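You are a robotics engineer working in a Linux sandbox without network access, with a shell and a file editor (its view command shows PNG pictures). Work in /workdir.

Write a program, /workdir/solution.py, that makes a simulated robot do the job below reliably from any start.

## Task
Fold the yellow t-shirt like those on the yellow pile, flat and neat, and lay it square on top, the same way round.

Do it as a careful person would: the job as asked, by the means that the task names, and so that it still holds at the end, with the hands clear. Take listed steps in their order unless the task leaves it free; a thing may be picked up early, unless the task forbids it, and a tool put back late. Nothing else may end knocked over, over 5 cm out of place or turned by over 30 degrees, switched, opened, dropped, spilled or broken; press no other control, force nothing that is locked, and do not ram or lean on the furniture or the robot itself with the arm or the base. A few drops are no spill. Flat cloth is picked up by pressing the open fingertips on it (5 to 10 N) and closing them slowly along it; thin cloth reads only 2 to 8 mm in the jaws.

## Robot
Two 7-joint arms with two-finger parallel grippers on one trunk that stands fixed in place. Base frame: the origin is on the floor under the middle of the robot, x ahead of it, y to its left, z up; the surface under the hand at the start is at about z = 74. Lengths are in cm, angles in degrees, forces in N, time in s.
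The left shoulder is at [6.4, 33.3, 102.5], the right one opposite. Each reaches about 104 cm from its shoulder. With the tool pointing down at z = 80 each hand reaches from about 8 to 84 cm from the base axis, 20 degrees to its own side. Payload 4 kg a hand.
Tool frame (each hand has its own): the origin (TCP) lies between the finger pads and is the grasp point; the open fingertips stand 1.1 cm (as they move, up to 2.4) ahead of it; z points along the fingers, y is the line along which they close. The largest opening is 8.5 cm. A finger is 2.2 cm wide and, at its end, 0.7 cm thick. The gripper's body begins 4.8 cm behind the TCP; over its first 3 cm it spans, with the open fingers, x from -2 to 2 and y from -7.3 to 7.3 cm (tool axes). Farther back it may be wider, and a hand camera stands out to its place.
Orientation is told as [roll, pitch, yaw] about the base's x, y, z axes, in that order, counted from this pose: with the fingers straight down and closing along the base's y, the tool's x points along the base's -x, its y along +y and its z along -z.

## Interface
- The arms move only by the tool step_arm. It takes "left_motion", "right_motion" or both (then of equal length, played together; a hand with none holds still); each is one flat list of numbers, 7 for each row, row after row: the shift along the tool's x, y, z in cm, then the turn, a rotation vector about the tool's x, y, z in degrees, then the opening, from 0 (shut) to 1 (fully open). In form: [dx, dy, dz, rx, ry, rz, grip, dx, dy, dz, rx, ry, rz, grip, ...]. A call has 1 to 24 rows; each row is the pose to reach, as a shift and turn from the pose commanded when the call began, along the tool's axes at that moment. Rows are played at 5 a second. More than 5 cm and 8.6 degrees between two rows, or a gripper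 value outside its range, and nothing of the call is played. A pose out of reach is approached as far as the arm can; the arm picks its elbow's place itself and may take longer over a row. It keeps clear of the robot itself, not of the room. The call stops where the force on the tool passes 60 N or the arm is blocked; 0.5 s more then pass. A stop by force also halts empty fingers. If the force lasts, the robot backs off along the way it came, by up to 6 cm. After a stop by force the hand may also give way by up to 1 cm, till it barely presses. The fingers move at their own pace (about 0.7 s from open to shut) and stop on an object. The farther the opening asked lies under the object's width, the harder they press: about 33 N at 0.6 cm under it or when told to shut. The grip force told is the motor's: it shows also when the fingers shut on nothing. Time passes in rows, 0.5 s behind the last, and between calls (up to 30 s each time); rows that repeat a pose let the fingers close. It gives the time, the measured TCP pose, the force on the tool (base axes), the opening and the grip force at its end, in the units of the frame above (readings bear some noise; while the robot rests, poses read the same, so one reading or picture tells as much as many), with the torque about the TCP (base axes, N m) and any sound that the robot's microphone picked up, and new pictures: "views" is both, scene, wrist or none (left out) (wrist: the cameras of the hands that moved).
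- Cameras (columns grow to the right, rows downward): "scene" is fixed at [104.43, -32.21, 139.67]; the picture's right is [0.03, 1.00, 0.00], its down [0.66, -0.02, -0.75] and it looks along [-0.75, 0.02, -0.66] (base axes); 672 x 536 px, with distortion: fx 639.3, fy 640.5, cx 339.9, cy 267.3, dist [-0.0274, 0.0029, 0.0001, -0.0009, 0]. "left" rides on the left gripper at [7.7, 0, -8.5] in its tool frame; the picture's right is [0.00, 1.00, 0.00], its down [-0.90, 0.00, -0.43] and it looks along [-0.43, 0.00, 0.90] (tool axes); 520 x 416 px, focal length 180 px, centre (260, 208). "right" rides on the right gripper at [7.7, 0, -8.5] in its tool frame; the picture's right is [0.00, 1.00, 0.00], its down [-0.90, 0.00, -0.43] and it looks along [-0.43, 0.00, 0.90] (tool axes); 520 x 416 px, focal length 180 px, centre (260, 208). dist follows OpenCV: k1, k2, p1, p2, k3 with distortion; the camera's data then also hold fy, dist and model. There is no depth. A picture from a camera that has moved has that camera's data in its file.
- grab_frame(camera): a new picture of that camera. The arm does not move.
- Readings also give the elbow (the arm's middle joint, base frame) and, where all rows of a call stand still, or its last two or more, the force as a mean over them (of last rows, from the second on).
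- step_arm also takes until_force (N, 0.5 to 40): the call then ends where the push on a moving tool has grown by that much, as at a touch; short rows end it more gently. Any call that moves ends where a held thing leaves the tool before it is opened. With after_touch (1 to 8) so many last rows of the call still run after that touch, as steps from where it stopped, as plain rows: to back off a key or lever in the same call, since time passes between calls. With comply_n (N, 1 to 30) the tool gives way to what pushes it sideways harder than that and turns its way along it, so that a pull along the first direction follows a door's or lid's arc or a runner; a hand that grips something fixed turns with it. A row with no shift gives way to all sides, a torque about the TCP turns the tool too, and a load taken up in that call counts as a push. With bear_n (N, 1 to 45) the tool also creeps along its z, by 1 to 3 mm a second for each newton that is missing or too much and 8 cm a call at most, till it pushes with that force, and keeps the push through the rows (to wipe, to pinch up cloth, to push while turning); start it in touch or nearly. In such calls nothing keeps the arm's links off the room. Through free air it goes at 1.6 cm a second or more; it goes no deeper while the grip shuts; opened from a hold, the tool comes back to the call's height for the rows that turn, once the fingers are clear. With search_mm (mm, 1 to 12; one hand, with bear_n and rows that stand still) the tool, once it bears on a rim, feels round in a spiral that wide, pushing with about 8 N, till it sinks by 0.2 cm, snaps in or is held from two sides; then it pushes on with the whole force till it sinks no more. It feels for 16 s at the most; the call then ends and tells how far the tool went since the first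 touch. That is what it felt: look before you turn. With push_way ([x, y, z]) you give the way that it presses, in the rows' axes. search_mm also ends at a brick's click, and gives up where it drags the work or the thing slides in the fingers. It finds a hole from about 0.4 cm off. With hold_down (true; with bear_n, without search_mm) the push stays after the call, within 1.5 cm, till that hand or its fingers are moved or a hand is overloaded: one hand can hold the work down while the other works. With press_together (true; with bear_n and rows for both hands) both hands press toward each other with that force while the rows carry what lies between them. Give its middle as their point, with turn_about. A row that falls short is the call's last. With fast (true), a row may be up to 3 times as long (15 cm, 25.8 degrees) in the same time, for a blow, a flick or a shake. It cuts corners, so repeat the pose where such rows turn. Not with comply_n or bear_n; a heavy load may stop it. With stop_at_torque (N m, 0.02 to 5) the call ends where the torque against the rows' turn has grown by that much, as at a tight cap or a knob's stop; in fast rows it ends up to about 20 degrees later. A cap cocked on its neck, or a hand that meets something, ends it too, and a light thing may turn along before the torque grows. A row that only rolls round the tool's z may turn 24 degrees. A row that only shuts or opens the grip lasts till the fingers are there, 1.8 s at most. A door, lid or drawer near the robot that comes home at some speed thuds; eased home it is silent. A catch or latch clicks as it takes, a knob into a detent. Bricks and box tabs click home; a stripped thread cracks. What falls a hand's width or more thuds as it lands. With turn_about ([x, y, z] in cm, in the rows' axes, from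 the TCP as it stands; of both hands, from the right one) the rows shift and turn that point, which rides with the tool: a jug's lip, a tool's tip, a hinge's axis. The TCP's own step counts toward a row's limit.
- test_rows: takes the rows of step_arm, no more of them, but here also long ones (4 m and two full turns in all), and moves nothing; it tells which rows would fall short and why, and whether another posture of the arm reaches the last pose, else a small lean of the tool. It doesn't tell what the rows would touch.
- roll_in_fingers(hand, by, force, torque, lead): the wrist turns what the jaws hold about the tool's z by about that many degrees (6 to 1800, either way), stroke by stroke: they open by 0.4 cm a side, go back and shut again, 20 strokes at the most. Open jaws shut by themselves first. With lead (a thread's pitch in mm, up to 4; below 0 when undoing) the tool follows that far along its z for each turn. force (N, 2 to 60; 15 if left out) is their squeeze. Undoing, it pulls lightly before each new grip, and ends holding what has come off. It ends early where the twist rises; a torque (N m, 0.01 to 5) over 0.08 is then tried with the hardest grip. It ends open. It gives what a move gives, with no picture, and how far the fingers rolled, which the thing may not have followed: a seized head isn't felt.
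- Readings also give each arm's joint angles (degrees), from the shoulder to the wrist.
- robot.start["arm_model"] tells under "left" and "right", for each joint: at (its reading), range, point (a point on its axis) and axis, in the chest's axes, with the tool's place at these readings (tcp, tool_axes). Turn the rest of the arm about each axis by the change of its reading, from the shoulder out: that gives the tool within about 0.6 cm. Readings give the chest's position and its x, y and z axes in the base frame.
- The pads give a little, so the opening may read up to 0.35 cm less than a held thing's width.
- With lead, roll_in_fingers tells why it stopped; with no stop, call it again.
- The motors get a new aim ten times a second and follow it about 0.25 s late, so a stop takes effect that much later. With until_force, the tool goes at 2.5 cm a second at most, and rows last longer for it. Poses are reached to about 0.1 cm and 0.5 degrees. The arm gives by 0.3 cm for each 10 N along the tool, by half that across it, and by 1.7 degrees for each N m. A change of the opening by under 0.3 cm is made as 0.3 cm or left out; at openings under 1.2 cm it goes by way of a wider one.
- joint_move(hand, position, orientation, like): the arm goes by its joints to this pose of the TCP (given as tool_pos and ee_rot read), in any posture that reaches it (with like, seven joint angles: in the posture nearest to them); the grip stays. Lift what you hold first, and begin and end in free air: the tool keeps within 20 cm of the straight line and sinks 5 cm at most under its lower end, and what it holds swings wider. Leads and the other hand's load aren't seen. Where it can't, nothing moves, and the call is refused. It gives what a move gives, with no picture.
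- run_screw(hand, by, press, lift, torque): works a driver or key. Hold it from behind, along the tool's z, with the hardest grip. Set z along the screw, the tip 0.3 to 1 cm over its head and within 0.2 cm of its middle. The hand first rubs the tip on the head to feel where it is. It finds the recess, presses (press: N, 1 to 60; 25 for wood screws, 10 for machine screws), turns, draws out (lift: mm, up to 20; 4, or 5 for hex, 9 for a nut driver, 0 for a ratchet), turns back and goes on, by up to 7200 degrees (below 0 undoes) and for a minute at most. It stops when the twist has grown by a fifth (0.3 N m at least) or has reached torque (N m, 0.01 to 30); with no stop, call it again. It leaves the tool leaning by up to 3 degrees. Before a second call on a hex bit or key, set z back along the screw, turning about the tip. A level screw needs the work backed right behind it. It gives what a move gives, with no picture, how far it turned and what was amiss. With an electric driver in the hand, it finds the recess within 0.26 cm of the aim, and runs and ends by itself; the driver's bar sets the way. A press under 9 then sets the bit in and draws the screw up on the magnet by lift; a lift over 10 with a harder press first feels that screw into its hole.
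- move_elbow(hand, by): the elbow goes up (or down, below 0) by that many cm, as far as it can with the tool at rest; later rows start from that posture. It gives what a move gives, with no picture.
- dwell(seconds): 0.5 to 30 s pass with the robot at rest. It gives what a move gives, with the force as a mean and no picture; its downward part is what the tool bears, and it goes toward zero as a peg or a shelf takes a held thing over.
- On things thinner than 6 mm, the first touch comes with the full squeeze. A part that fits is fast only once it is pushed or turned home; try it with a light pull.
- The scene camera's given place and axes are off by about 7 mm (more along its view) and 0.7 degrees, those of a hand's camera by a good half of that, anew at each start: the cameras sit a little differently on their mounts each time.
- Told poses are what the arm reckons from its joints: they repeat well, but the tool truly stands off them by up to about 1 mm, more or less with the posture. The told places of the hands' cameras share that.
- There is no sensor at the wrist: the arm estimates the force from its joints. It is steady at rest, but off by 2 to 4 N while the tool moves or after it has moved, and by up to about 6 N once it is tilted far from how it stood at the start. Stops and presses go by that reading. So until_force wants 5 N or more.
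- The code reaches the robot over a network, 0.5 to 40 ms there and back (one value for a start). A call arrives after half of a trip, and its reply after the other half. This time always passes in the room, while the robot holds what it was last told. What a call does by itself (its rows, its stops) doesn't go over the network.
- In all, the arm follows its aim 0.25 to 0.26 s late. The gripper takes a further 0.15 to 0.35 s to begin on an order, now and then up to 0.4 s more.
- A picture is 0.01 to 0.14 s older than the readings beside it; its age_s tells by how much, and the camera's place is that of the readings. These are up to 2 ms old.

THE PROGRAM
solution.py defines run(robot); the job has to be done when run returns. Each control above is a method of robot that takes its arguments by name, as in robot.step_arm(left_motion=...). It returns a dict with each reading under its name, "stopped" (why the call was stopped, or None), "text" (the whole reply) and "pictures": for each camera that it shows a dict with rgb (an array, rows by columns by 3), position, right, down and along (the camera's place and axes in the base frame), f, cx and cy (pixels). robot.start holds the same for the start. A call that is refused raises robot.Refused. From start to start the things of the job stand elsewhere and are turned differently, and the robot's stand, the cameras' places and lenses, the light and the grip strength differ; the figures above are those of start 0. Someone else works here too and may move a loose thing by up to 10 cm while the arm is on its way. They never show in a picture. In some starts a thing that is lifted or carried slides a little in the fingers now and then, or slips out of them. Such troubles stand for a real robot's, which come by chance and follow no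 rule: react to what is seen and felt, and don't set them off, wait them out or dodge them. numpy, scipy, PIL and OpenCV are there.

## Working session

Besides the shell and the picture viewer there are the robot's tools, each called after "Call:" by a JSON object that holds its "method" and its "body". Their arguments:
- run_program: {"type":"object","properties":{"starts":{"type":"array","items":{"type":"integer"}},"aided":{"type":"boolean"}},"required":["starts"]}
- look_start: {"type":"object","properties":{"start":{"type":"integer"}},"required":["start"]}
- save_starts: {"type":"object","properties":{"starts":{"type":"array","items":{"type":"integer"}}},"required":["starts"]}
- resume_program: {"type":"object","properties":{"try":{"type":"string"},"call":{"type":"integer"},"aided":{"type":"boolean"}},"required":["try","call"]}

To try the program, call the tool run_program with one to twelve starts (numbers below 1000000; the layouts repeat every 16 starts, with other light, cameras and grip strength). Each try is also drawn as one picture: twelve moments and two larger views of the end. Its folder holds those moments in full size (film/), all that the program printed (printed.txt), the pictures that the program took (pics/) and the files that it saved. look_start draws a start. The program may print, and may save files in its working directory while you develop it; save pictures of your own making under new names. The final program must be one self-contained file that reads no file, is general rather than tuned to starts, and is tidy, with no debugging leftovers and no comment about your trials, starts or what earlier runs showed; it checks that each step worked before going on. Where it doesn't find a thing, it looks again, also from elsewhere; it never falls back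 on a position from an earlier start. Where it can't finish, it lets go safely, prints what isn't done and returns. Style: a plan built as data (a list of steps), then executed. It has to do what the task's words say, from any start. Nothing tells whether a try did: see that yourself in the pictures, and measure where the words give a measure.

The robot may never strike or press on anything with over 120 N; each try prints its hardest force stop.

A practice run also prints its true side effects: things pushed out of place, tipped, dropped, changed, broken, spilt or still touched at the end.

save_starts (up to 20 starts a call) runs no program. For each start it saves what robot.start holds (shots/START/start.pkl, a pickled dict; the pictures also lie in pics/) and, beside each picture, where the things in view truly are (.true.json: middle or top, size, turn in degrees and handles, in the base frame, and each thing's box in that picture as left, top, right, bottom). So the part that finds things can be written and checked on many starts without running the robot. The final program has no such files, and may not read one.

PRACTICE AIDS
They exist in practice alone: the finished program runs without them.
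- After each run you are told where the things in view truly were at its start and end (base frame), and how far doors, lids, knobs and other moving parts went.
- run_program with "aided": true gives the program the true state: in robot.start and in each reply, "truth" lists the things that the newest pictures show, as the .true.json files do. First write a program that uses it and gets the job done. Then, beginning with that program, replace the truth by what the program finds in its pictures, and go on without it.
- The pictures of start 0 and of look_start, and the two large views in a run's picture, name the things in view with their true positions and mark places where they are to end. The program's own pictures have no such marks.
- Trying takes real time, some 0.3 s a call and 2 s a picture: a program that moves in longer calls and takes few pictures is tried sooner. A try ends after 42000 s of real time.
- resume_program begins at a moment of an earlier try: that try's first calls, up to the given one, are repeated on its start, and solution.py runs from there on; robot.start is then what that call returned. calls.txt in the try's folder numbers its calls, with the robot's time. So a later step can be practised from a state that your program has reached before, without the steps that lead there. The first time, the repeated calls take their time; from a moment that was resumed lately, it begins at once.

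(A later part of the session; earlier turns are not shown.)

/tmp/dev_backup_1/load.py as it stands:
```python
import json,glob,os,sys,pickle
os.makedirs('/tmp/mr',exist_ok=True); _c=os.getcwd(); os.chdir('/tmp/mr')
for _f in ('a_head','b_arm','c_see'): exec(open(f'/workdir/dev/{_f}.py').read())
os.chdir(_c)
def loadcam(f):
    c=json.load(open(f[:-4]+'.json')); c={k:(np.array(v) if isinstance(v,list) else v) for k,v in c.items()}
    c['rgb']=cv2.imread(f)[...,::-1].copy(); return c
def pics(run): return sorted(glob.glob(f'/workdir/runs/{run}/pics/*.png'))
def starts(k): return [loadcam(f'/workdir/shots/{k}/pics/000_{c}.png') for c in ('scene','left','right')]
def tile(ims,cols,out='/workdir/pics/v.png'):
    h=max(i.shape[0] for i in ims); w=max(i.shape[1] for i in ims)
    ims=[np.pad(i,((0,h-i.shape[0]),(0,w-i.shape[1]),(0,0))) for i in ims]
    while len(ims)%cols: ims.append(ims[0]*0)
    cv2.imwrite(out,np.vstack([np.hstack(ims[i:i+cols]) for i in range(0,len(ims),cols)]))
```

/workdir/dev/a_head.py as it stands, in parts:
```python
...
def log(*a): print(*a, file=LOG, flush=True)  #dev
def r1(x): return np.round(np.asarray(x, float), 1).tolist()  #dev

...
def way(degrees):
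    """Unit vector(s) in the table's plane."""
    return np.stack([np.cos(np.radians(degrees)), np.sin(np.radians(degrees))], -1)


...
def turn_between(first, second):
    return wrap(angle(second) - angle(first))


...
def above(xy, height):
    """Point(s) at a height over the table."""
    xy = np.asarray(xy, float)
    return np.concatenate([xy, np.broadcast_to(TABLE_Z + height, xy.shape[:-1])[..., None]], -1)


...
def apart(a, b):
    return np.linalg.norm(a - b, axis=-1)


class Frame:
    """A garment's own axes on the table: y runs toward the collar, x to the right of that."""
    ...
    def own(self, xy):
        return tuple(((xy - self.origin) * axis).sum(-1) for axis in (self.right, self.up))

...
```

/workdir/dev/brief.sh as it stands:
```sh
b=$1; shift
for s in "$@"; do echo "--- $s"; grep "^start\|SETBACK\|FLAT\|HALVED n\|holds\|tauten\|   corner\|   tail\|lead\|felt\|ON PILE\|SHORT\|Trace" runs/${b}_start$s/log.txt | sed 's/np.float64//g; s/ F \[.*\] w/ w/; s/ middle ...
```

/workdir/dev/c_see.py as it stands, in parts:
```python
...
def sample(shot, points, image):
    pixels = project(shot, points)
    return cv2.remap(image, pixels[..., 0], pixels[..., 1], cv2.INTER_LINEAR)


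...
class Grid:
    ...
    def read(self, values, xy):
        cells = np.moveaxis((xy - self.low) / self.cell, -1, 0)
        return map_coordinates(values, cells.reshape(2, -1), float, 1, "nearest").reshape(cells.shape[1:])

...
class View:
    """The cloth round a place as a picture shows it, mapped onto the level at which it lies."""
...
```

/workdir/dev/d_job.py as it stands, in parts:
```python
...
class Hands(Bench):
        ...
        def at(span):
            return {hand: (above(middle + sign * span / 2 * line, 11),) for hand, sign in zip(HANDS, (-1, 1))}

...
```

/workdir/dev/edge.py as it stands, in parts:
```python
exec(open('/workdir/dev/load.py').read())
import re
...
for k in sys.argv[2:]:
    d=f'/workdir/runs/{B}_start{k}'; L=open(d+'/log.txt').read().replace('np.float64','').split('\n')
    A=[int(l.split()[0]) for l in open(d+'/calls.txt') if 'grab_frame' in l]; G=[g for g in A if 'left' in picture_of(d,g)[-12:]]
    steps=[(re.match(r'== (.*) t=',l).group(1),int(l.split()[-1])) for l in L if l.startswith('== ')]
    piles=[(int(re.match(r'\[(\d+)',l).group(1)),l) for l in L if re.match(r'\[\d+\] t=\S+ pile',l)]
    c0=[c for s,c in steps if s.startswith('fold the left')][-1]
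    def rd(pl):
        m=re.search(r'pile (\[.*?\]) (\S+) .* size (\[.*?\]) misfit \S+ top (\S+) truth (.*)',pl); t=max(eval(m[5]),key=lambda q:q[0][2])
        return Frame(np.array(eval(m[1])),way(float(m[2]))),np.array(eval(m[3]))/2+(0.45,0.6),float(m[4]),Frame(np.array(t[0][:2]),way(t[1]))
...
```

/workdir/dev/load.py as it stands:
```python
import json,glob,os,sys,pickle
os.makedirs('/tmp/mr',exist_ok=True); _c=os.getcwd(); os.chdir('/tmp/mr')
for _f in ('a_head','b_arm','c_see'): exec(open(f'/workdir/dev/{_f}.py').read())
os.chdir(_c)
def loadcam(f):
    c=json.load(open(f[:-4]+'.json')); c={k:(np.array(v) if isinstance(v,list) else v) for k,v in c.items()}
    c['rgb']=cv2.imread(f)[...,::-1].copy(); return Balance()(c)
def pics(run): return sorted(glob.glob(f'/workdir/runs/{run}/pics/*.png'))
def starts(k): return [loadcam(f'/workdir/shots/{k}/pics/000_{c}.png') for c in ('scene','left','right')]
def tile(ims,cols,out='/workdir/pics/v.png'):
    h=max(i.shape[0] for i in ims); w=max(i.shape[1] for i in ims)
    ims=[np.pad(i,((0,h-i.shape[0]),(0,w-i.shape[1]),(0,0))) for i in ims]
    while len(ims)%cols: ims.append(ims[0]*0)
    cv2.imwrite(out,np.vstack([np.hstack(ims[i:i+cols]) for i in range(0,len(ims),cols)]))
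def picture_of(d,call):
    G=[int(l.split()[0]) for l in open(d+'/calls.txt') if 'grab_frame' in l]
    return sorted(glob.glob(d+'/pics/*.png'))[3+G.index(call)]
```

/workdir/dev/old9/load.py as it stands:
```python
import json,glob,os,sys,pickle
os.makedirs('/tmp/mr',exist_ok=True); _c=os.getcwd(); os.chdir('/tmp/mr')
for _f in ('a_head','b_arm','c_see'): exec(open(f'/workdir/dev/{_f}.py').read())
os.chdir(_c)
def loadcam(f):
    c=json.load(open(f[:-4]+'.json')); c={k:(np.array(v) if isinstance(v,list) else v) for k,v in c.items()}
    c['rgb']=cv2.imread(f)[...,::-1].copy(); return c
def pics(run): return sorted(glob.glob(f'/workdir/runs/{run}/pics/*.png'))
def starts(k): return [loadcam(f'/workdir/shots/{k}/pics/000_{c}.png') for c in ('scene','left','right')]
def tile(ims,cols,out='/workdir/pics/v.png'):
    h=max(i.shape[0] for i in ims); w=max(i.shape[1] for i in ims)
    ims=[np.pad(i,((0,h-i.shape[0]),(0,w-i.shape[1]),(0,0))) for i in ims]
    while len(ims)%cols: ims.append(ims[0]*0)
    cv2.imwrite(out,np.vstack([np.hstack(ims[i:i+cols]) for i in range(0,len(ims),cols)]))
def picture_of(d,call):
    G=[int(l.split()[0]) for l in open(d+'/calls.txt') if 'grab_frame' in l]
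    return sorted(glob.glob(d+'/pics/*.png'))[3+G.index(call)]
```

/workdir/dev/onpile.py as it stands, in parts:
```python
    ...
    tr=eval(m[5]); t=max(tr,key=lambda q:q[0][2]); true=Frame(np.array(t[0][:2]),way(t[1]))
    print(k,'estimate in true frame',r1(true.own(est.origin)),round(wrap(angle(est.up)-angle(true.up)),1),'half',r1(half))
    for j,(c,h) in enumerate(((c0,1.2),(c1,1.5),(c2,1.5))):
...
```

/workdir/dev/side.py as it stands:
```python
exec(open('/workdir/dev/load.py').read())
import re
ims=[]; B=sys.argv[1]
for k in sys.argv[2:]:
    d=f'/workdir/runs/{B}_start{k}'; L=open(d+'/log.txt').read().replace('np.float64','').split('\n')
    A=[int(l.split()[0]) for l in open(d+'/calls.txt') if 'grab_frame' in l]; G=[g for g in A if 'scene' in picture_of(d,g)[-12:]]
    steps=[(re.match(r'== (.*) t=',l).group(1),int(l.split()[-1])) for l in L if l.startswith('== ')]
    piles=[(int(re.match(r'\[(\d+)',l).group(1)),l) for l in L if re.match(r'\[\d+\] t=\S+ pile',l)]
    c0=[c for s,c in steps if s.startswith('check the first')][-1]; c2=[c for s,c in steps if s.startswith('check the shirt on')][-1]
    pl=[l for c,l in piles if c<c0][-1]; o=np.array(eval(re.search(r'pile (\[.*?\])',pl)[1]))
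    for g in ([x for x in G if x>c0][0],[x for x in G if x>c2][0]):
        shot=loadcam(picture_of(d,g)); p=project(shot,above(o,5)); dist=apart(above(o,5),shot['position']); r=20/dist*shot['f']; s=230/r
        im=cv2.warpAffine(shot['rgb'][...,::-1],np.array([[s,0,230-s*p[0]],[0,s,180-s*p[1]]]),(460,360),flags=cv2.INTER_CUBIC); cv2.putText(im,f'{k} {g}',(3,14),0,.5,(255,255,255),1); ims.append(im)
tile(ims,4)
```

View /workdir/pics/v.png

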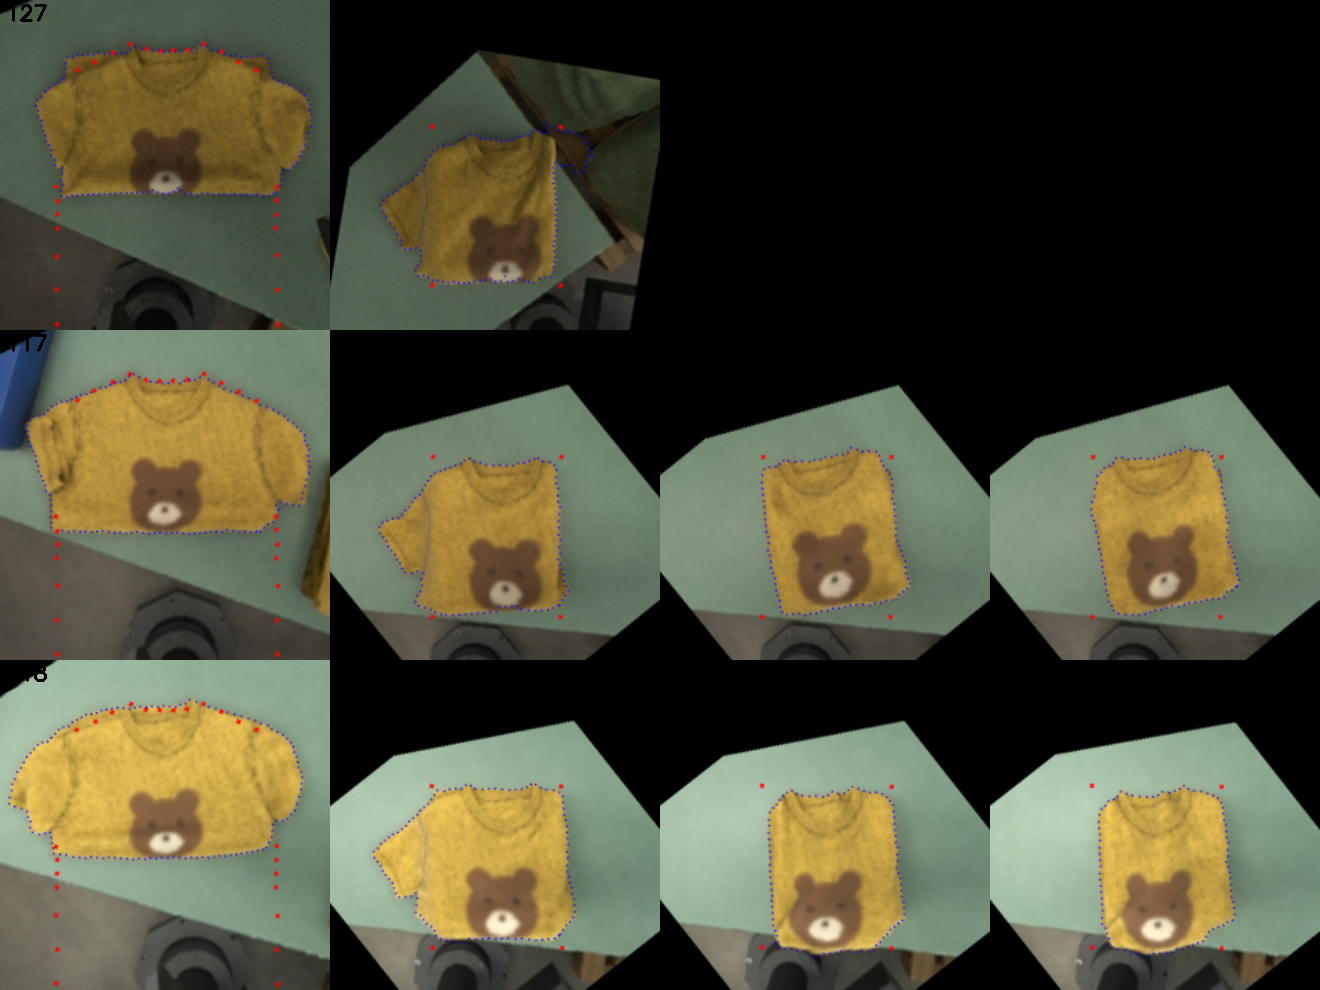

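View /workdir/pics/v2.png

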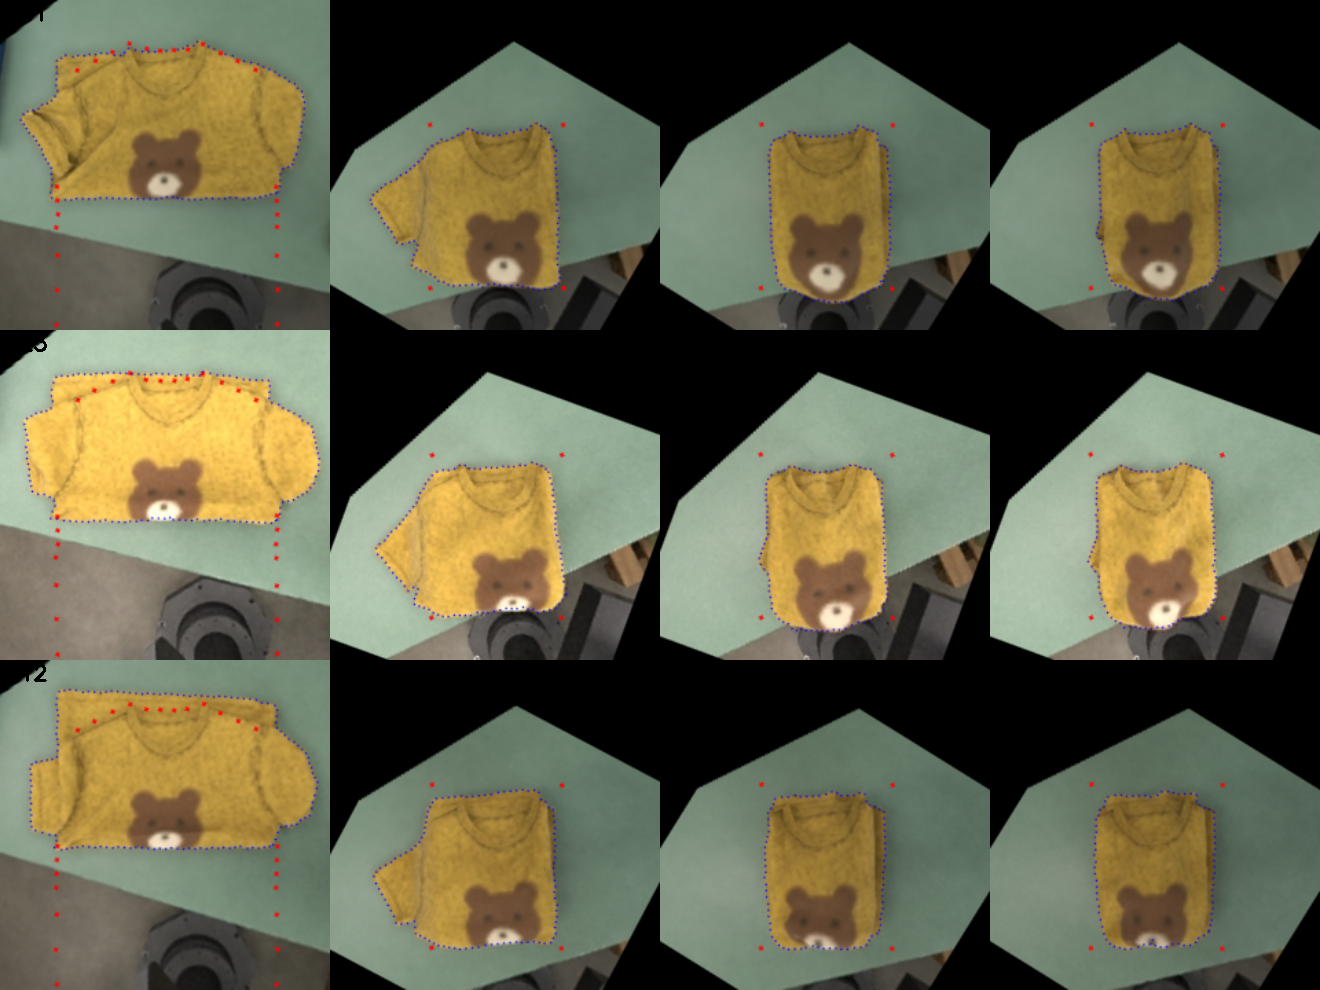

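```bash
cd /workdir && python3 dev/side.py 018 117 118 131 123 112 114 137 116; for s in 112 114 131 137 122 117 118 116 110 123 108; do echo "--- $s"; sed -n '/== take the halved/,/== put the pile/p' runs/018_start$s/log.txt | sed 's/np.float64//g' | grep "pinch\|TWIST\|\] t=.* pile\|^==" | cut -c1-260 | sed 's/misfit.*truth//' | head -20; done
```

```text
--- 112
== take the halved shirt t=165.8 call 87
   pinch left at [59.8, -28.1, 75.1] head -29 lean 30 shift 0.0 touch (-0.3, 2.4) F -0.6 7.0 width 0.52 t=181.6
   pinch right at [74.1, -35.9, 74.6] head -29 lean -2 shift 0.0 touch (-0.17, 0.5) F 0.4 4.4 width 0.6 t=181.6
   TWIST halved [-1, -1] lean [30, -2]
== lay the shirt on the pile with its right side under t=181.6 call 95
== check the first side fold t=192.6 call 101
== fold the left side under t=194.9 call 106
   pinch left at [45.9, -45.4, 81.2] head -62 lean 31 shift 1.9 touch (-0.17, -0.5) F -1.3 2.3 width 0.31 t=208.2
   pinch right at [52.5, -58.0, 80.8] head -62 lean -12 shift 1.9 touch (0.08, 2.5) F -0.2 5.8 width 0.39 t=208.2
   TWIST left [0, 0] lean [31, -12]
== pat the shirt flat t=216.7 call 118
[120] t=219.3 pile [43.7, -56.4] -58.5 expected [43.8, -56.5] size [18.1, 22.5]  [([42.9, -56.4, 79.2], -59.0), ([43.0, -57.6, 77.1], -59.0), ([43.3, -56.6, 75.0], -62.0)]
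== check the shirt on the pile t=246.1 call 138
[141] t=249.8 pile [43.9, -56.6] -58.3 expected [43.8, -56.5] size [18.1, 22.5]  [([42.9, -56.4, 79.2], -59.0), ([43.0, -57.6, 77.1], -59.0), ([43.3, -56.6, 75.0], -62.0)]
== put the pile back t=249.8 call 144
--- 114
== take the halved shirt t=191.8 call 97
   pinch left at [62.3, -33.1, 75.3] head -30 lean 40 shift 0.4 touch (-0.16, -0.3) F -0.9 3.3 width 0.32 t=207.1
   pinch right at [79.5, -37.7, 74.7] head -15 lean 10 shift 0.0 touch (-0.14, 3.0) F -0.8 6.0 width 0.68 t=207.1
   TWIST halved [-13, 1] lean [40, 10]
== lay the shirt on the pile with its right side under t=207.1 call 105
== check the first side fold t=217.3 call 111
== fold the left side under t=219.7 call 116
   pinch left at [45.1, -39.8, 81.4] head -76 lean 30 shift 1.9 touch (-0.35, -0.9) F -0.9 3.0 width 0.32 t=232.5
   pinch right at [49.3, -56.5, 80.8] head -76 lean -2 shift 1.9 touch (-0.18, 4.2) F 0.9 6.3 width 0.35 t=232.5
   TWIST left [0, 0] lean [30, -2]
== pat the shirt flat t=241.6 call 129
[131] t=243.7 pile [40.6, -50.2] -74.0 expected [40.6, -49.8] size [18.3, 22.6]  [([40.5, -49.7, 79.2], -76.0), ([40.8, -50.2, 77.1], -75.0), ([41.2, -50.4, 75.0], -78.0)]
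== check the shirt on the pile t=270.4 call 150
[152] t=271.9 pile [40.6, -50.2] -73.8 expected [40.6, -49.8] size [18.3, 22.6]  [([40.5, -49.7, 79.2], -76.0), ([40.8, -50.2, 77.1], -75.0), ([41.2, -50.4, 75.0], -78.0)]
== put the pile back t=271.9 call 155
--- 131
== take the halved shirt t=212.0 call 99
   pinch left at [59.1, -28.1, 75.1] head -35 lean 30 shift 0.1 touch (-0.22, -1.4) F -1.3 4.0 width 0.37 t=229.1
   pinch right at [73.6, -36.9, 74.6] head -31 lean -2 shift 0.0 touch (-0.19, 1.9) F 0.2 5.4 width 0.65 t=229.1
   TWIST halved [-3, 1] lean [30, -2]
== lay the shirt on the pile with its right side under t=229.1 call 107
== check the first side fold t=240.1 call 113
== fold the left side under t=242.6 call 118
   pinch left at [42.2, -38.9, 81.0] head -60 lean 30 shift 1.9 touch (0.05, 0.0) F -0.9 3.7 width 0.37 t=255.4
   pinch right at [49.7, -51.9, 80.6] head -60 lean -12 shift 1.9 touch (0.06, 1.5) F 0.3 8.3 width 0.31 t=255.4
   TWIST left [0, 0] lean [30, -12]
== pat the shirt flat t=264.6 call 130
[132] t=266.6 pile [40.3, -50.9] -56.0 expected [40.7, -49.9] size [18.3, 22.5]  [([39.6, -50.8, 79.2], -57.0), ([40.3, -51.6, 77.1], -58.0), ([40.8, -51.7, 75.0], -60.0)]
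== check the shirt on the pile t=295.6 call 151
[154] t=300.1 pile [40.2, -50.8] -56.8 expected [40.7, -49.9] size [18.3, 22.5]  [([39.6, -50.8, 79.2], -57.0), ([40.3, -51.6, 77.1], -58.0), ([40.8, -51.7, 75.0], -60.0)]
== put the pile back t=300.1 call 157
--- 137
== take the halved shirt t=229.0 call 109
   pinch left at [62.1, -37.5, 75.3] head -32 lean 40 shift 0.5 touch (-0.2, 3.0) F 1.5 8.1 width 0.35 t=243.0
   pinch right at [79.2, -41.5, 74.7] head -13 lean 10 shift 0.1 touch (-0.13, 2.4) F 1.8 6.2 width 0.4 t=243.0
   TWIST halved [-17, 2] lean [40, 10]
== lay the shirt on the pile with its right side under t=243.0 call 117
== check the first side fold t=253.5 call 123
== fold the left side under t=256.0 call 128
   pinch left at [45.1, -43.1, 81.3] head -57 lean 30 shift 1.9 touch (-0.13, 3.8) F 1.4 6.2 width 0.35 t=269.5
   pinch right at [54.2, -57.4, 80.7] head -58 lean -2 shift 1.9 touch (-0.15, 2.0) F 2.1 8.9 width 0.35 t=269.5
   TWIST left [0, 0] lean [30, -2]
== pat the shirt flat t=277.6 call 140
[142] t=279.4 pile [43.7, -53.7] -55.3 expected [43.9, -53.8] size [17.9, 22.1]  [([43.8, -53.5, 79.2], -57.0), ([43.9, -54.7, 77.1], -56.0), ([43.9, -54.7, 75.0], -56.0)]
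== check the shirt on the pile t=307.4 call 160
[162] t=308.8 pile [43.9, -54.1] -56.3 expected [43.9, -53.8] size [17.9, 22.1]  [([43.8, -53.5, 79.2], -57.0), ([43.9, -54.7, 77.1], -56.0), ([43.9, -54.7, 75.0], -56.0)]
== put the pile back t=308.8 call 165
--- 122
== take the halved shirt t=222.5 call 110
   pinch left at [57.2, 7.7, 75.3] head -33 lean 40 shift 0.1 touch (-0.27, -0.1) F 0.1 8.2 width 0.32 t=243.3
   pinch right at [71.2, -1.3, 74.6] head -33 lean 6 shift 0.1 touch (0.02, 3.8) F 1.5 7.1 width 0.71 t=243.3
   TWIST halved [-2, -2] lean [40, 6]
== lay the shirt on the pile with its right side under t=243.3 call 118
== check the first side fold t=253.6 call 124
== fold the left side under t=264.2 call 131
   pinch left at [60.6, -19.7, 81.5] head -13 lean 40 shift 1.9 touch (-0.15, 1.4) F -0.2 6.3 width 0.23 t=279.7
   pinch right at [75.5, -23.1, 80.9] head -13 lean 10 shift 1.9 touch (0.0, 4.8) F 2.2 6.9 width 0.37 t=279.7
   pinch left at [60.5, -20.2, 81.5] head -13 lean 40 shift 1.9 touch (-0.07, 0.8) F -0.3 5.3 width 0.37 t=287.6
   pinch right at [75.4, -23.6, 80.9] head -13 lean 10 shift 1.9 touch (0.03, 5.2) F 2.6 7.8 width 0.39 t=287.6
   TWIST left [0, 0] lean [40, 10]
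== pat the shirt flat t=295.4 call 148
[150] t=298.5 pile [67.9, -28.5] -12.2 expected [67.2, -28.3] size [17.9, 22.1]  [([67.4, -29.6, 79.2], -12.0), ([68.2, -29.4, 77.1], -13.0), ([67.9, -30.0, 75.0], -11.0)]
== check the shirt on the pile t=324.5 call 168
[171] t=329.1 pile [68.3, -28.8] -12.5 expected [67.2, -28.3] size [17.9, 22.1]  [([67.4, -29.6, 79.2], -12.0), ([68.2, -29.4, 77.1], -13.0), ([67.9, -30.0, 75.0], -11.0)]
== put the pile back t=329.1 call 174
--- 117
== take the halved shirt t=196.1 call 99
   pinch left at [59.5, -32.8, 75.3] head -71 lean 40 shift 1.3 touch (-0.27, 2.2) F 1.9 7.4 width 0.23 t=210.6
   pinch right at [74.5, -39.8, 74.6] head -26 lean -2 shift 0.1 touch (-0.16, 2.6) F 1.2 5.2 width 0.69 t=210.6
   pinch left at [59.9, -33.0, 75.3] head -71 lean 40 shift 1.3 touch (-0.26, 2.5) F 0.0 5.4 width 0.32 t=217.5
   TWIST halved [-46, -1] lean [40, -2]
== lay the shirt on the pile with its right side under t=217.5 call 112
== check the first side fold t=227.2 call 118
== fold the left side under t=230.0 call 123
   pinch left at [45.2, -40.7, 81.5] head -43 lean 40 shift 1.8 touch (-0.32, 0.7) F 0.8 5.3 width 0.28 t=243.1
   pinch right at [56.9, -50.1, 80.8] head -39 lean 0 shift 1.9 touch (-0.1, 3.7) F 1.1 7.9 width 0.32 t=243.1
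   pinch right at [56.6, -50.5, 80.8] head -39 lean -0 shift 1.9 touch (-0.15, 2.5) F 0.1 6.8 width 0.39 t=250.6
   TWIST left [-4, 0] lean [40, 0]
== pat the shirt flat t=259.5 call 140
[142] t=261.8 pile [48.9, -53.1] -29.0 expected [48.0, -51.5] size [17.9, 22.1]  [([47.7, -53.9, 79.2], -35.0), ([48.8, -54.4, 77.1], -35.0), ([48.4, -54.0, 75.0], -35.0)]
== check the shirt on the pile t=289.1 call 160
[163] t=293.9 pile [48.7, -53.0] -26.1 expected [48.0, -51.5] size [17.9, 22.1]  [([47.7, -53.9, 79.2], -35.0), ([48.8, -54.4, 77.1], -35.0), ([48.4, -54.0, 75.0], -35.0)]
== clear the working place t=296.0 call 167
[178] t=325.0 pile [40.9, -66.2] -13.2 expected [40.2, -67.9] size [17.9, 22.1]  [([40.9, -67.9, 79.2], -19.0), ([41.5, -68.7, 77.1], -19.0), ([41.0, -68.1, 75.0], -19.0)]
[188] t=342.9 pile [40.8, -66.5] -12.9 expected [40.1, -68.0] size [17.9, 22.1]  [([40.8, -68.2, 79.2], -19.0), ([41.4, -69.0, 77.1], -19.0), ([40.9, -68.4, 75.0], -19.0)]
== pick up the shirt t=342.9 call 188
--- 118
== take the halved shirt t=190.7 call 97
   pinch left at [58.3, -30.1, 75.1] head -63 lean 30 shift 1.0 touch (-0.23, 2.8) F 2.3 6.8 width 0.25 t=201.4
   pinch right at [74.0, -37.4, 74.6] head -26 lean -2 shift 0.1 touch (-0.19, 2.4) F -0.7 4.9 width 0.44 t=201.4
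   pinch left at [58.7, -30.4, 75.1] head -63 lean 30 shift 1.0 touch (-0.22, 3.7) F 2.1 8.1 width 0.36 t=209.8
   TWIST halved [-34, 3] lean [30, -2]
== lay the shirt on the pile with its right side under t=209.8 call 110
== check the first side fold t=220.1 call 116
== fold the left side under t=222.0 call 121
   pinch left at [38.6, -41.1, 81.4] head -66 lean 30 shift 1.6 touch (-0.27, 4.3) F 3.5 8.7 width 0.32 t=236.5
   pinch right at [52.3, -51.6, 80.8] head -38 lean -2 shift 1.8 touch (-0.2, 2.5) F 1.0 7.1 width 0.4 t=236.5
   TWIST left [-28, 0] lean [30, -2]
== pat the shirt flat t=245.0 call 133
[135] t=247.2 pile [40.3, -52.4] -31.5 expected [40.9, -51.0] size [18.0, 22.2]  [([40.5, -50.5, 79.2], -39.0), ([41.8, -51.0, 77.1], -38.0), ([42.2, -51.0, 75.0], -41.0)]
== check the shirt on the pile t=276.2 call 153
[156] t=280.9 pile [40.3, -52.3] -31.6 expected [40.9, -51.0] size [18.0, 22.2]  [([40.5, -50.5, 79.2], -39.0), ([41.8, -51.0, 77.1], -38.0), ([42.2, -51.0, 75.0], -41.0)]
== clear the working place t=283.2 call 160
[171] t=307.5 pile [52.8, -61.5] -22.4 expected [52.0, -61.9] size [18.0, 22.2]  [([52.2, -60.9, 79.2], -31.0), ([53.0, -61.1, 77.1], -30.0), ([53.0, -60.3, 75.0], -31.0)]
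== pick up the shirt t=307.5 call 171
   pinch right at [54.8, -67.2, 81.7] head -35 lean -0 shift 0.0 touch (-0.48, 2.7) F -0.2 5.3 width 0.32 t=322.1
== draw the shirt out t=323.9 call 179
--- 116
== take the halved shirt t=211.8 call 108
   pinch left at [65.4, -38.8, 75.3] head -51 lean 40 shift 1.2 touch (-0.16, 3.3) F 1.9 6.1 width 0.4 t=228.5
   pinch right at [82.8, -40.9, 74.7] head -8 lean 10 shift 0.0 touch (-0.12, 1.4) F -0.8 4.3 width 0.4 t=228.5
   TWIST halved [-41, 1] lean [40, 10]
== lay the shirt on the pile with its right side under t=228.5 call 116
== check the first side fold t=238.8 call 122
== fold the left side under t=241.5 call 127
   pinch left at [47.5, -41.3, 81.4] head -50 lean 30 shift 1.9 touch (-0.23, 3.6) F 2.1 7.2 width 0.19 t=251.9
   pinch right at [57.1, -52.5, 81.0] head -49 lean -12 shift 1.9 touch (-0.21, 2.4) F -0.1 6.5 width 0.31 t=251.9
   pinch left at [47.1, -41.6, 81.4] head -50 lean 30 shift 1.9 touch (-0.24, 3.5) F 2.3 7.4 width 0.47 t=264.8
   TWIST left [0, 0] lean [30, -12]
== pat the shirt flat t=274.0 call 144
[146] t=276.5 pile [48.1, -51.5] -51.4 expected [47.6, -51.6] size [17.7, 21.9]  [([47.1, -52.0, 79.2], -51.0), ([47.5, -52.9, 77.1], -50.0), ([47.7, -52.9, 75.0], -51.0)]
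== check the shirt on the pile t=303.7 call 164
[167] t=307.4 pile [48.1, -51.5] -51.9 expected [47.6, -51.6] size [17.7, 21.9]  [([47.1, -52.0, 79.2], -51.0), ([47.5, -52.9, 77.1], -50.0), ([47.7, -52.9, 75.0], -51.0)]
== put the pile back t=307.4 call 170
--- 110
== take the halved shirt t=285.4 call 130
   pinch left at [61.0, -35.6, 75.3] head -71 lean 40 shift 1.4 touch (-0.3, 3.9) F 1.5 7.3 width 0.36 t=301.5
   pinch right at [77.7, -41.4, 74.6] head -21 lean 2 shift 0.1 touch (-0.2, 3.2) F 3.2 7.4 width 0.6 t=301.5
   TWIST halved [-49, 2] lean [40, 2]
== lay the shirt on the pile with its right side under t=301.5 call 138
== check the first side fold t=312.6 call 144
== fold the left side under t=315.5 call 149
   pinch left at [43.8, -43.5, 81.4] head -64 lean 30 shift 1.7 touch (-0.34, 2.9) F 1.0 4.3 width 0.39 t=324.4
   pinch right at [57.6, -54.0, 80.8] head -38 lean -2 shift 1.8 touch (-0.15, 4.8) F 2.7 8.1 width 0.36 t=324.4
   TWIST left [-26, 0] lean [30, -2]
== pat the shirt flat t=332.0 call 161
[163] t=334.4 pile [46.0, -53.6] -37.1 expected [46.1, -53.7] size [17.6, 21.6]  [([46.1, -53.6, 79.2], -38.0), ([47.2, -54.1, 77.1], -38.0), ([46.7, -53.8, 75.0], -38.0)]
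== check the shirt on the pile t=363.2 call 181
[184] t=367.7 pile [46.2, -53.7] -36.5 expected [46.1, -53.7] size [17.6, 21.6]  [([46.1, -53.6, 79.2], -38.0), ([47.2, -54.1, 77.1], -38.0), ([46.7, -53.8, 75.0], -38.0)]
== put the pile back t=367.7 call 187
--- 123
== take the halved shirt t=189.5 call 97
   pinch left at [59.6, -25.6, 75.1] head -33 lean 30 shift 0.1 touch (-0.25, -0.1) F 0.5 5.3 width 0.23 t=206.6
   pinch right at [73.6, -34.8, 74.6] head -33 lean -2 shift 0.1 touch (-0.2, 1.8) F -0.9 3.8 width 0.46 t=206.6
   pinch left at [60.0, -25.9, 75.1] head -33 lean 30 shift 0.1 touch (-0.19, 3.1) F 0.5 6.3 width 0.53 t=218.9
   TWIST halved [-2, -2] lean [30, -2]
== lay the shirt on the pile with its right side under t=218.9 call 110
== check the first side fold t=228.9 call 116
== fold the left side under t=235.4 call 123
   pinch left at [42.2, -39.6, 81.3] head -70 lean 30 shift 1.9 touch (-0.21, 0.8) F -0.3 4.9 width 0.3 t=249.8
   pinch right at [47.2, -53.4, 80.9] head -70 lean -12 shift 1.9 touch (-0.16, 2.1) F 0.0 6.9 width 0.3 t=249.8
   TWIST left [0, 0] lean [30, -12]
== pat the shirt flat t=259.0 call 135
[139] t=264.6 pile [38.4, -49.5] -68.9 expected [38.9, -49.9] size [18.1, 22.4]  [([38.3, -49.9, 79.2], -71.0), ([38.7, -50.5, 77.1], -70.0), ([39.3, -50.5, 75.0], -73.0)]
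== check the shirt on the pile t=292.1 call 158
[161] t=295.9 pile [38.5, -49.7] -68.6 expected [38.9, -49.9] size [18.1, 22.4]  [([38.3, -49.9, 79.2], -71.0), ([38.7, -50.5, 77.1], -70.0), ([39.3, -50.5, 75.0], -73.0)]
== put the pile back t=295.9 call 164
--- 108
== take the halved shirt t=227.8 call 110
   pinch left at [59.6, -33.0, 75.1] head -37 lean 30 shift 0.3 touch (-0.1, 0.9) F 0.8 5.5 width 0.32 t=242.9
   pinch right at [74.6, -41.0, 74.6] head -28 lean -2 shift 0.1 touch (-0.04, 1.1) F 0.0 5.4 width 0.49 t=242.9
   TWIST halved [-11, -1] lean [30, -2]
== lay the shirt on the pile with its right side under t=242.9 call 118
== check the first side fold t=252.8 call 124
== fold the left side under t=255.4 call 129
   pinch left at [41.2, -43.6, 81.3] head -66 lean 30 shift 1.8 touch (-0.07, 1.6) F 0.4 4.8 width 0.29 t=265.5
   pinch right at [49.7, -56.0, 80.9] head -56 lean -12 shift 1.9 touch (-0.09, 2.3) F 1.1 6.9 width 0.4 t=265.5
   TWIST left [-10, 0] lean [30, -12]
== pat the shirt flat t=274.8 call 141
[143] t=277.3 pile [39.8, -54.4] -56.2 expected [40.3, -54.0] size [17.8, 22.1]  [([40.4, -53.8, 79.2], -57.0), ([40.3, -55.1, 77.1], -55.0), ([40.9, -55.1, 75.0], -58.0)]
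== check the shirt on the pile t=304.9 call 161
[164] t=308.8 pile [39.9, -54.7] -54.1 expected [40.3, -54.0] size [17.8, 22.1]  [([40.4, -53.8, 79.2], -57.0), ([40.3, -55.1, 77.1], -55.0), ([40.9, -55.1, 75.0], -58.0)]
== put the pile back t=308.8 call 167
```

View /workdir/pics/v.png

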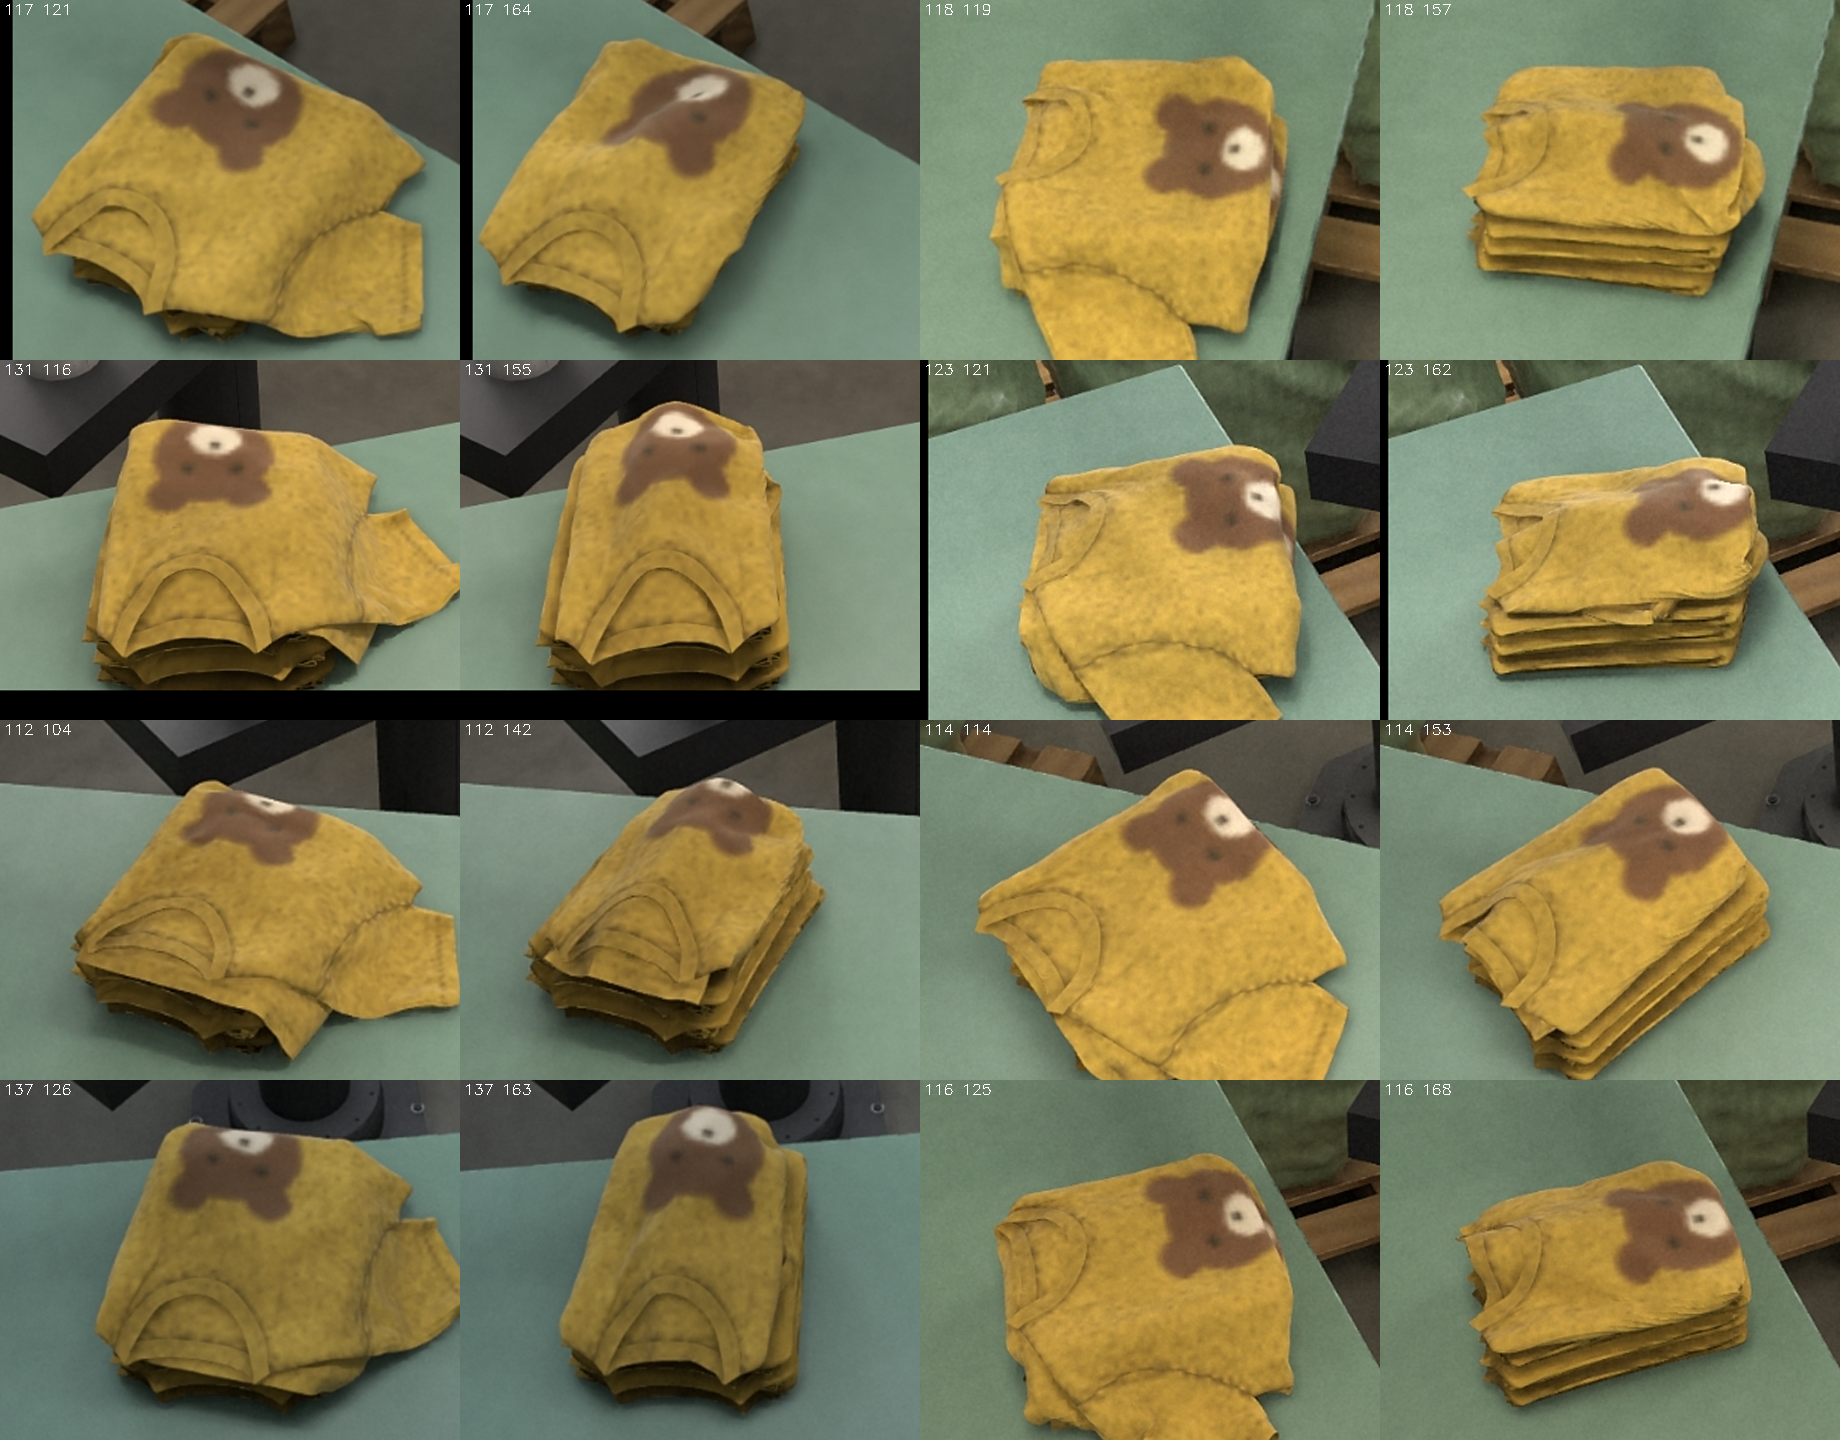

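```bash
cd /workdir && cat > dev/truepile.py <<'E'
exec(open('/workdir/dev/load.py').read())
import re
ims=[]; B=sys.argv[1]; sc=float(sys.argv[2])
for k in sys.argv[3:]:
    d=f'/workdir/runs/{B}_start{k}'; L=open(d+'/log.txt').read().replace('np.float64','').split('\n')
    G=[int(l.split()[0]) for l in open(d+'/calls.txt') if 'grab_frame' in l]; G=[g for g in G if 'right' in picture_of(d,g)[-12:]]
    steps=[(re.match(r'== (.*) t=',l).group(1),int(l.split()[-1])) for l in L if l.startswith('== ')]
    piles=[(int(re.match(r'\[(\d+)',l).group(1)),l) for l in L if re.match(r'\[\d+\] t=\S+ pile',l)]
    c0=[c for s,c in steps if s.startswith('check the first')][0]; c2=[c for s,c in steps if s.startswith('check the shirt on')][0]
    def parse(pl):
        m=re.search(r'pile (\[.*?\]) (\S+) .* size (\[.*?\]) misfit \S+ top (\S+) truth (.*)',pl)
        tr=eval(m[5]); t=max(tr,key=lambda q:q[0][2])
        return Frame(np.array(eval(m[1])),way(float(m[2]))),float(m[4]),Frame(np.array(t[0][:2]),way(t[1])),tr
    est,top,t0,tr0=parse([l for c,l in piles if c<c0][-1]); _,_,t2,tr2=parse([l for c,l in piles if c>c2][0])
    print(k,'estimate in true frame',r1(t0.own(est.origin)),round(turn_between(t0.up,est.up),1),'| pile moved',r1(t0.own(t2.origin)),round(turn_between(t0.up,t2.up),1), '| lower slabs in top frame', [r1(t2.own(np.array(q[0][:2]))) for q in tr2])
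    for j,(c,true,h) in enumerate(((c0,t0,1.2),(c2,t2,1.5))):
        g=[x for x in G if x>c][0]; shot=loadcam(picture_of(d,g))
        v=View(shot,est.origin,top+h,22,lambda level: apart(level[...,:2],est.origin)<21); rx,ry=true.own(v.rim)
        print('     ',j,r1([rx.min(),rx.max()]),r1([ry.min(),ry.max()]))
        X,Y=np.meshgrid(np.arange(-19,15,1/sc),np.arange(16,-16,-1/sc)); im=sample(shot,above(true.at(X,Y),top+h),shot['rgb'])[...,::-1].copy()
        px=lambda a,b:(int((a+19)*sc),int((16-b)*sc))
        cv2.rectangle(im,px(-9.45,11.45),px(9.45,-11.45),(255,0,255),1); cv2.putText(im,f'{k} {j}',(3,14),0,.5,(255,255,255),1); ims.append(im)
tile(ims,6)
E
python3 dev/truepile.py 018 9 112 114 131 137 122 117 118 116 110 123 108
```

```text
112 estimate in true frame [-0.6, 0.5] 0.9 | pile moved [0.5, 0.4] 4.0 | lower slabs in top frame [[0.0, 0.0], [0.5, 1.1], [-0.2, 0.4]]
      0 [-18.5, 8.4] [-11.5, 11.9]
      1 [-9.7, 7.9] [-11.5, 11.6]
114 estimate in true frame [-0.1, 0.0] 1.0 | pile moved [0.2, 0.1] 1.0 | lower slabs in top frame [[0.0, 0.0], [-0.2, 0.6], [-0.5, 0.8]]
      0 [-18.4, 9.0] [-11.6, 12.1]
      1 [-9.1, 8.8] [-11.7, 11.9]
131 estimate in true frame [-0.2, -0.2] 1.3 | pile moved [1.3, 0.2] 4.0 | lower slabs in top frame [[0.0, 0.0], [-0.2, 1.1], [-0.5, 1.4]]
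      0 [-18.6, 9.4] [-12.3, 12.2]
      1 [-10.2, 8.1] [-13.9, 11.9]
137 estimate in true frame [0.1, 0.3] 0.6 | pile moved [0.2, 0.1] 1.0 | lower slabs in top frame [[0.0, 0.0], [0.6, 1.1], [0.6, 1.1]]
      0 [-17.3, 9.3] [-10.4, 11.5]
      1 [-8.4, 8.8] [-12.1, 11.3]
122 estimate in true frame [-0.5, -0.3] 1.1 | pile moved [0.9, 0.3] 2.0 | lower slabs in top frame [[0.0, 0.0], [-0.4, 0.7], [0.3, 0.6]]
      0 [-18.6, 8.2] [-11.1, 12.1]
      1 [-10.3, 7.9] [-11.5, 11.8]
117 estimate in true frame [0.0, -0.4] 1.0 | pile moved [2.1, 1.0] 5.0 | lower slabs in top frame [[0.0, 0.0], [-0.2, 1.2], [-0.3, 0.6]]
      0 [-17.0, 10.6] [-12.0, 11.2]
      1 [-11.3, 9.4] [-12.3, 11.6]
118 estimate in true frame [0.5, 0.7] 1.6 | pile moved [0.4, 0.0] 1.0 | lower slabs in top frame [[0.0, 0.0], [-0.4, 1.3], [-0.7, 1.6]]
      0 [-17.4, 12.2] [-10.5, 12.8]
      1 [-8.3, 11.8] [-12.4, 12.3]
116 estimate in true frame [-0.6, 0.1] 1.5 | pile moved [0.1, 0.1] 0.0 | lower slabs in top frame [[0.0, 0.0], [0.3, 1.0], [0.1, 1.1]]
      0 [-18.8, 7.8] [-10.4, 11.3]
      1 [-10.1, 7.7] [-10.9, 11.0]
110 estimate in true frame [0.0, 0.1] 0.8 | pile moved [0.2, 0.2] 1.0 | lower slabs in top frame [[0.0, 0.0], [-0.3, 1.2], [-0.2, 0.6]]
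      0 [-17.7, 9.6] [-10.2, 11.9]
      1 [-8.4, 8.4] [-11.5, 11.0]
123 estimate in true frame [-0.3, 0.2] 1.0 | pile moved [0.2, 0.0] 0.0 | lower slabs in top frame [[0.0, 0.0], [-0.2, 0.7], [-0.8, 0.9]]
      0 [-17.8, 10.2] [-11.6, 11.2]
      1 [-10.3, 8.5] [-13.3, 11.1]
108 estimate in true frame [0.2, 0.1] 1.0 | pile moved [0.0, 0.0] 0.0 | lower slabs in top frame [[0.0, 0.0], [0.8, 1.0], [0.3, 1.4]]
      0 [-16.9, 10.3] [-10.6, 12.1]
      1 [-8.6, 9.9] [-11.0, 11.7]
```

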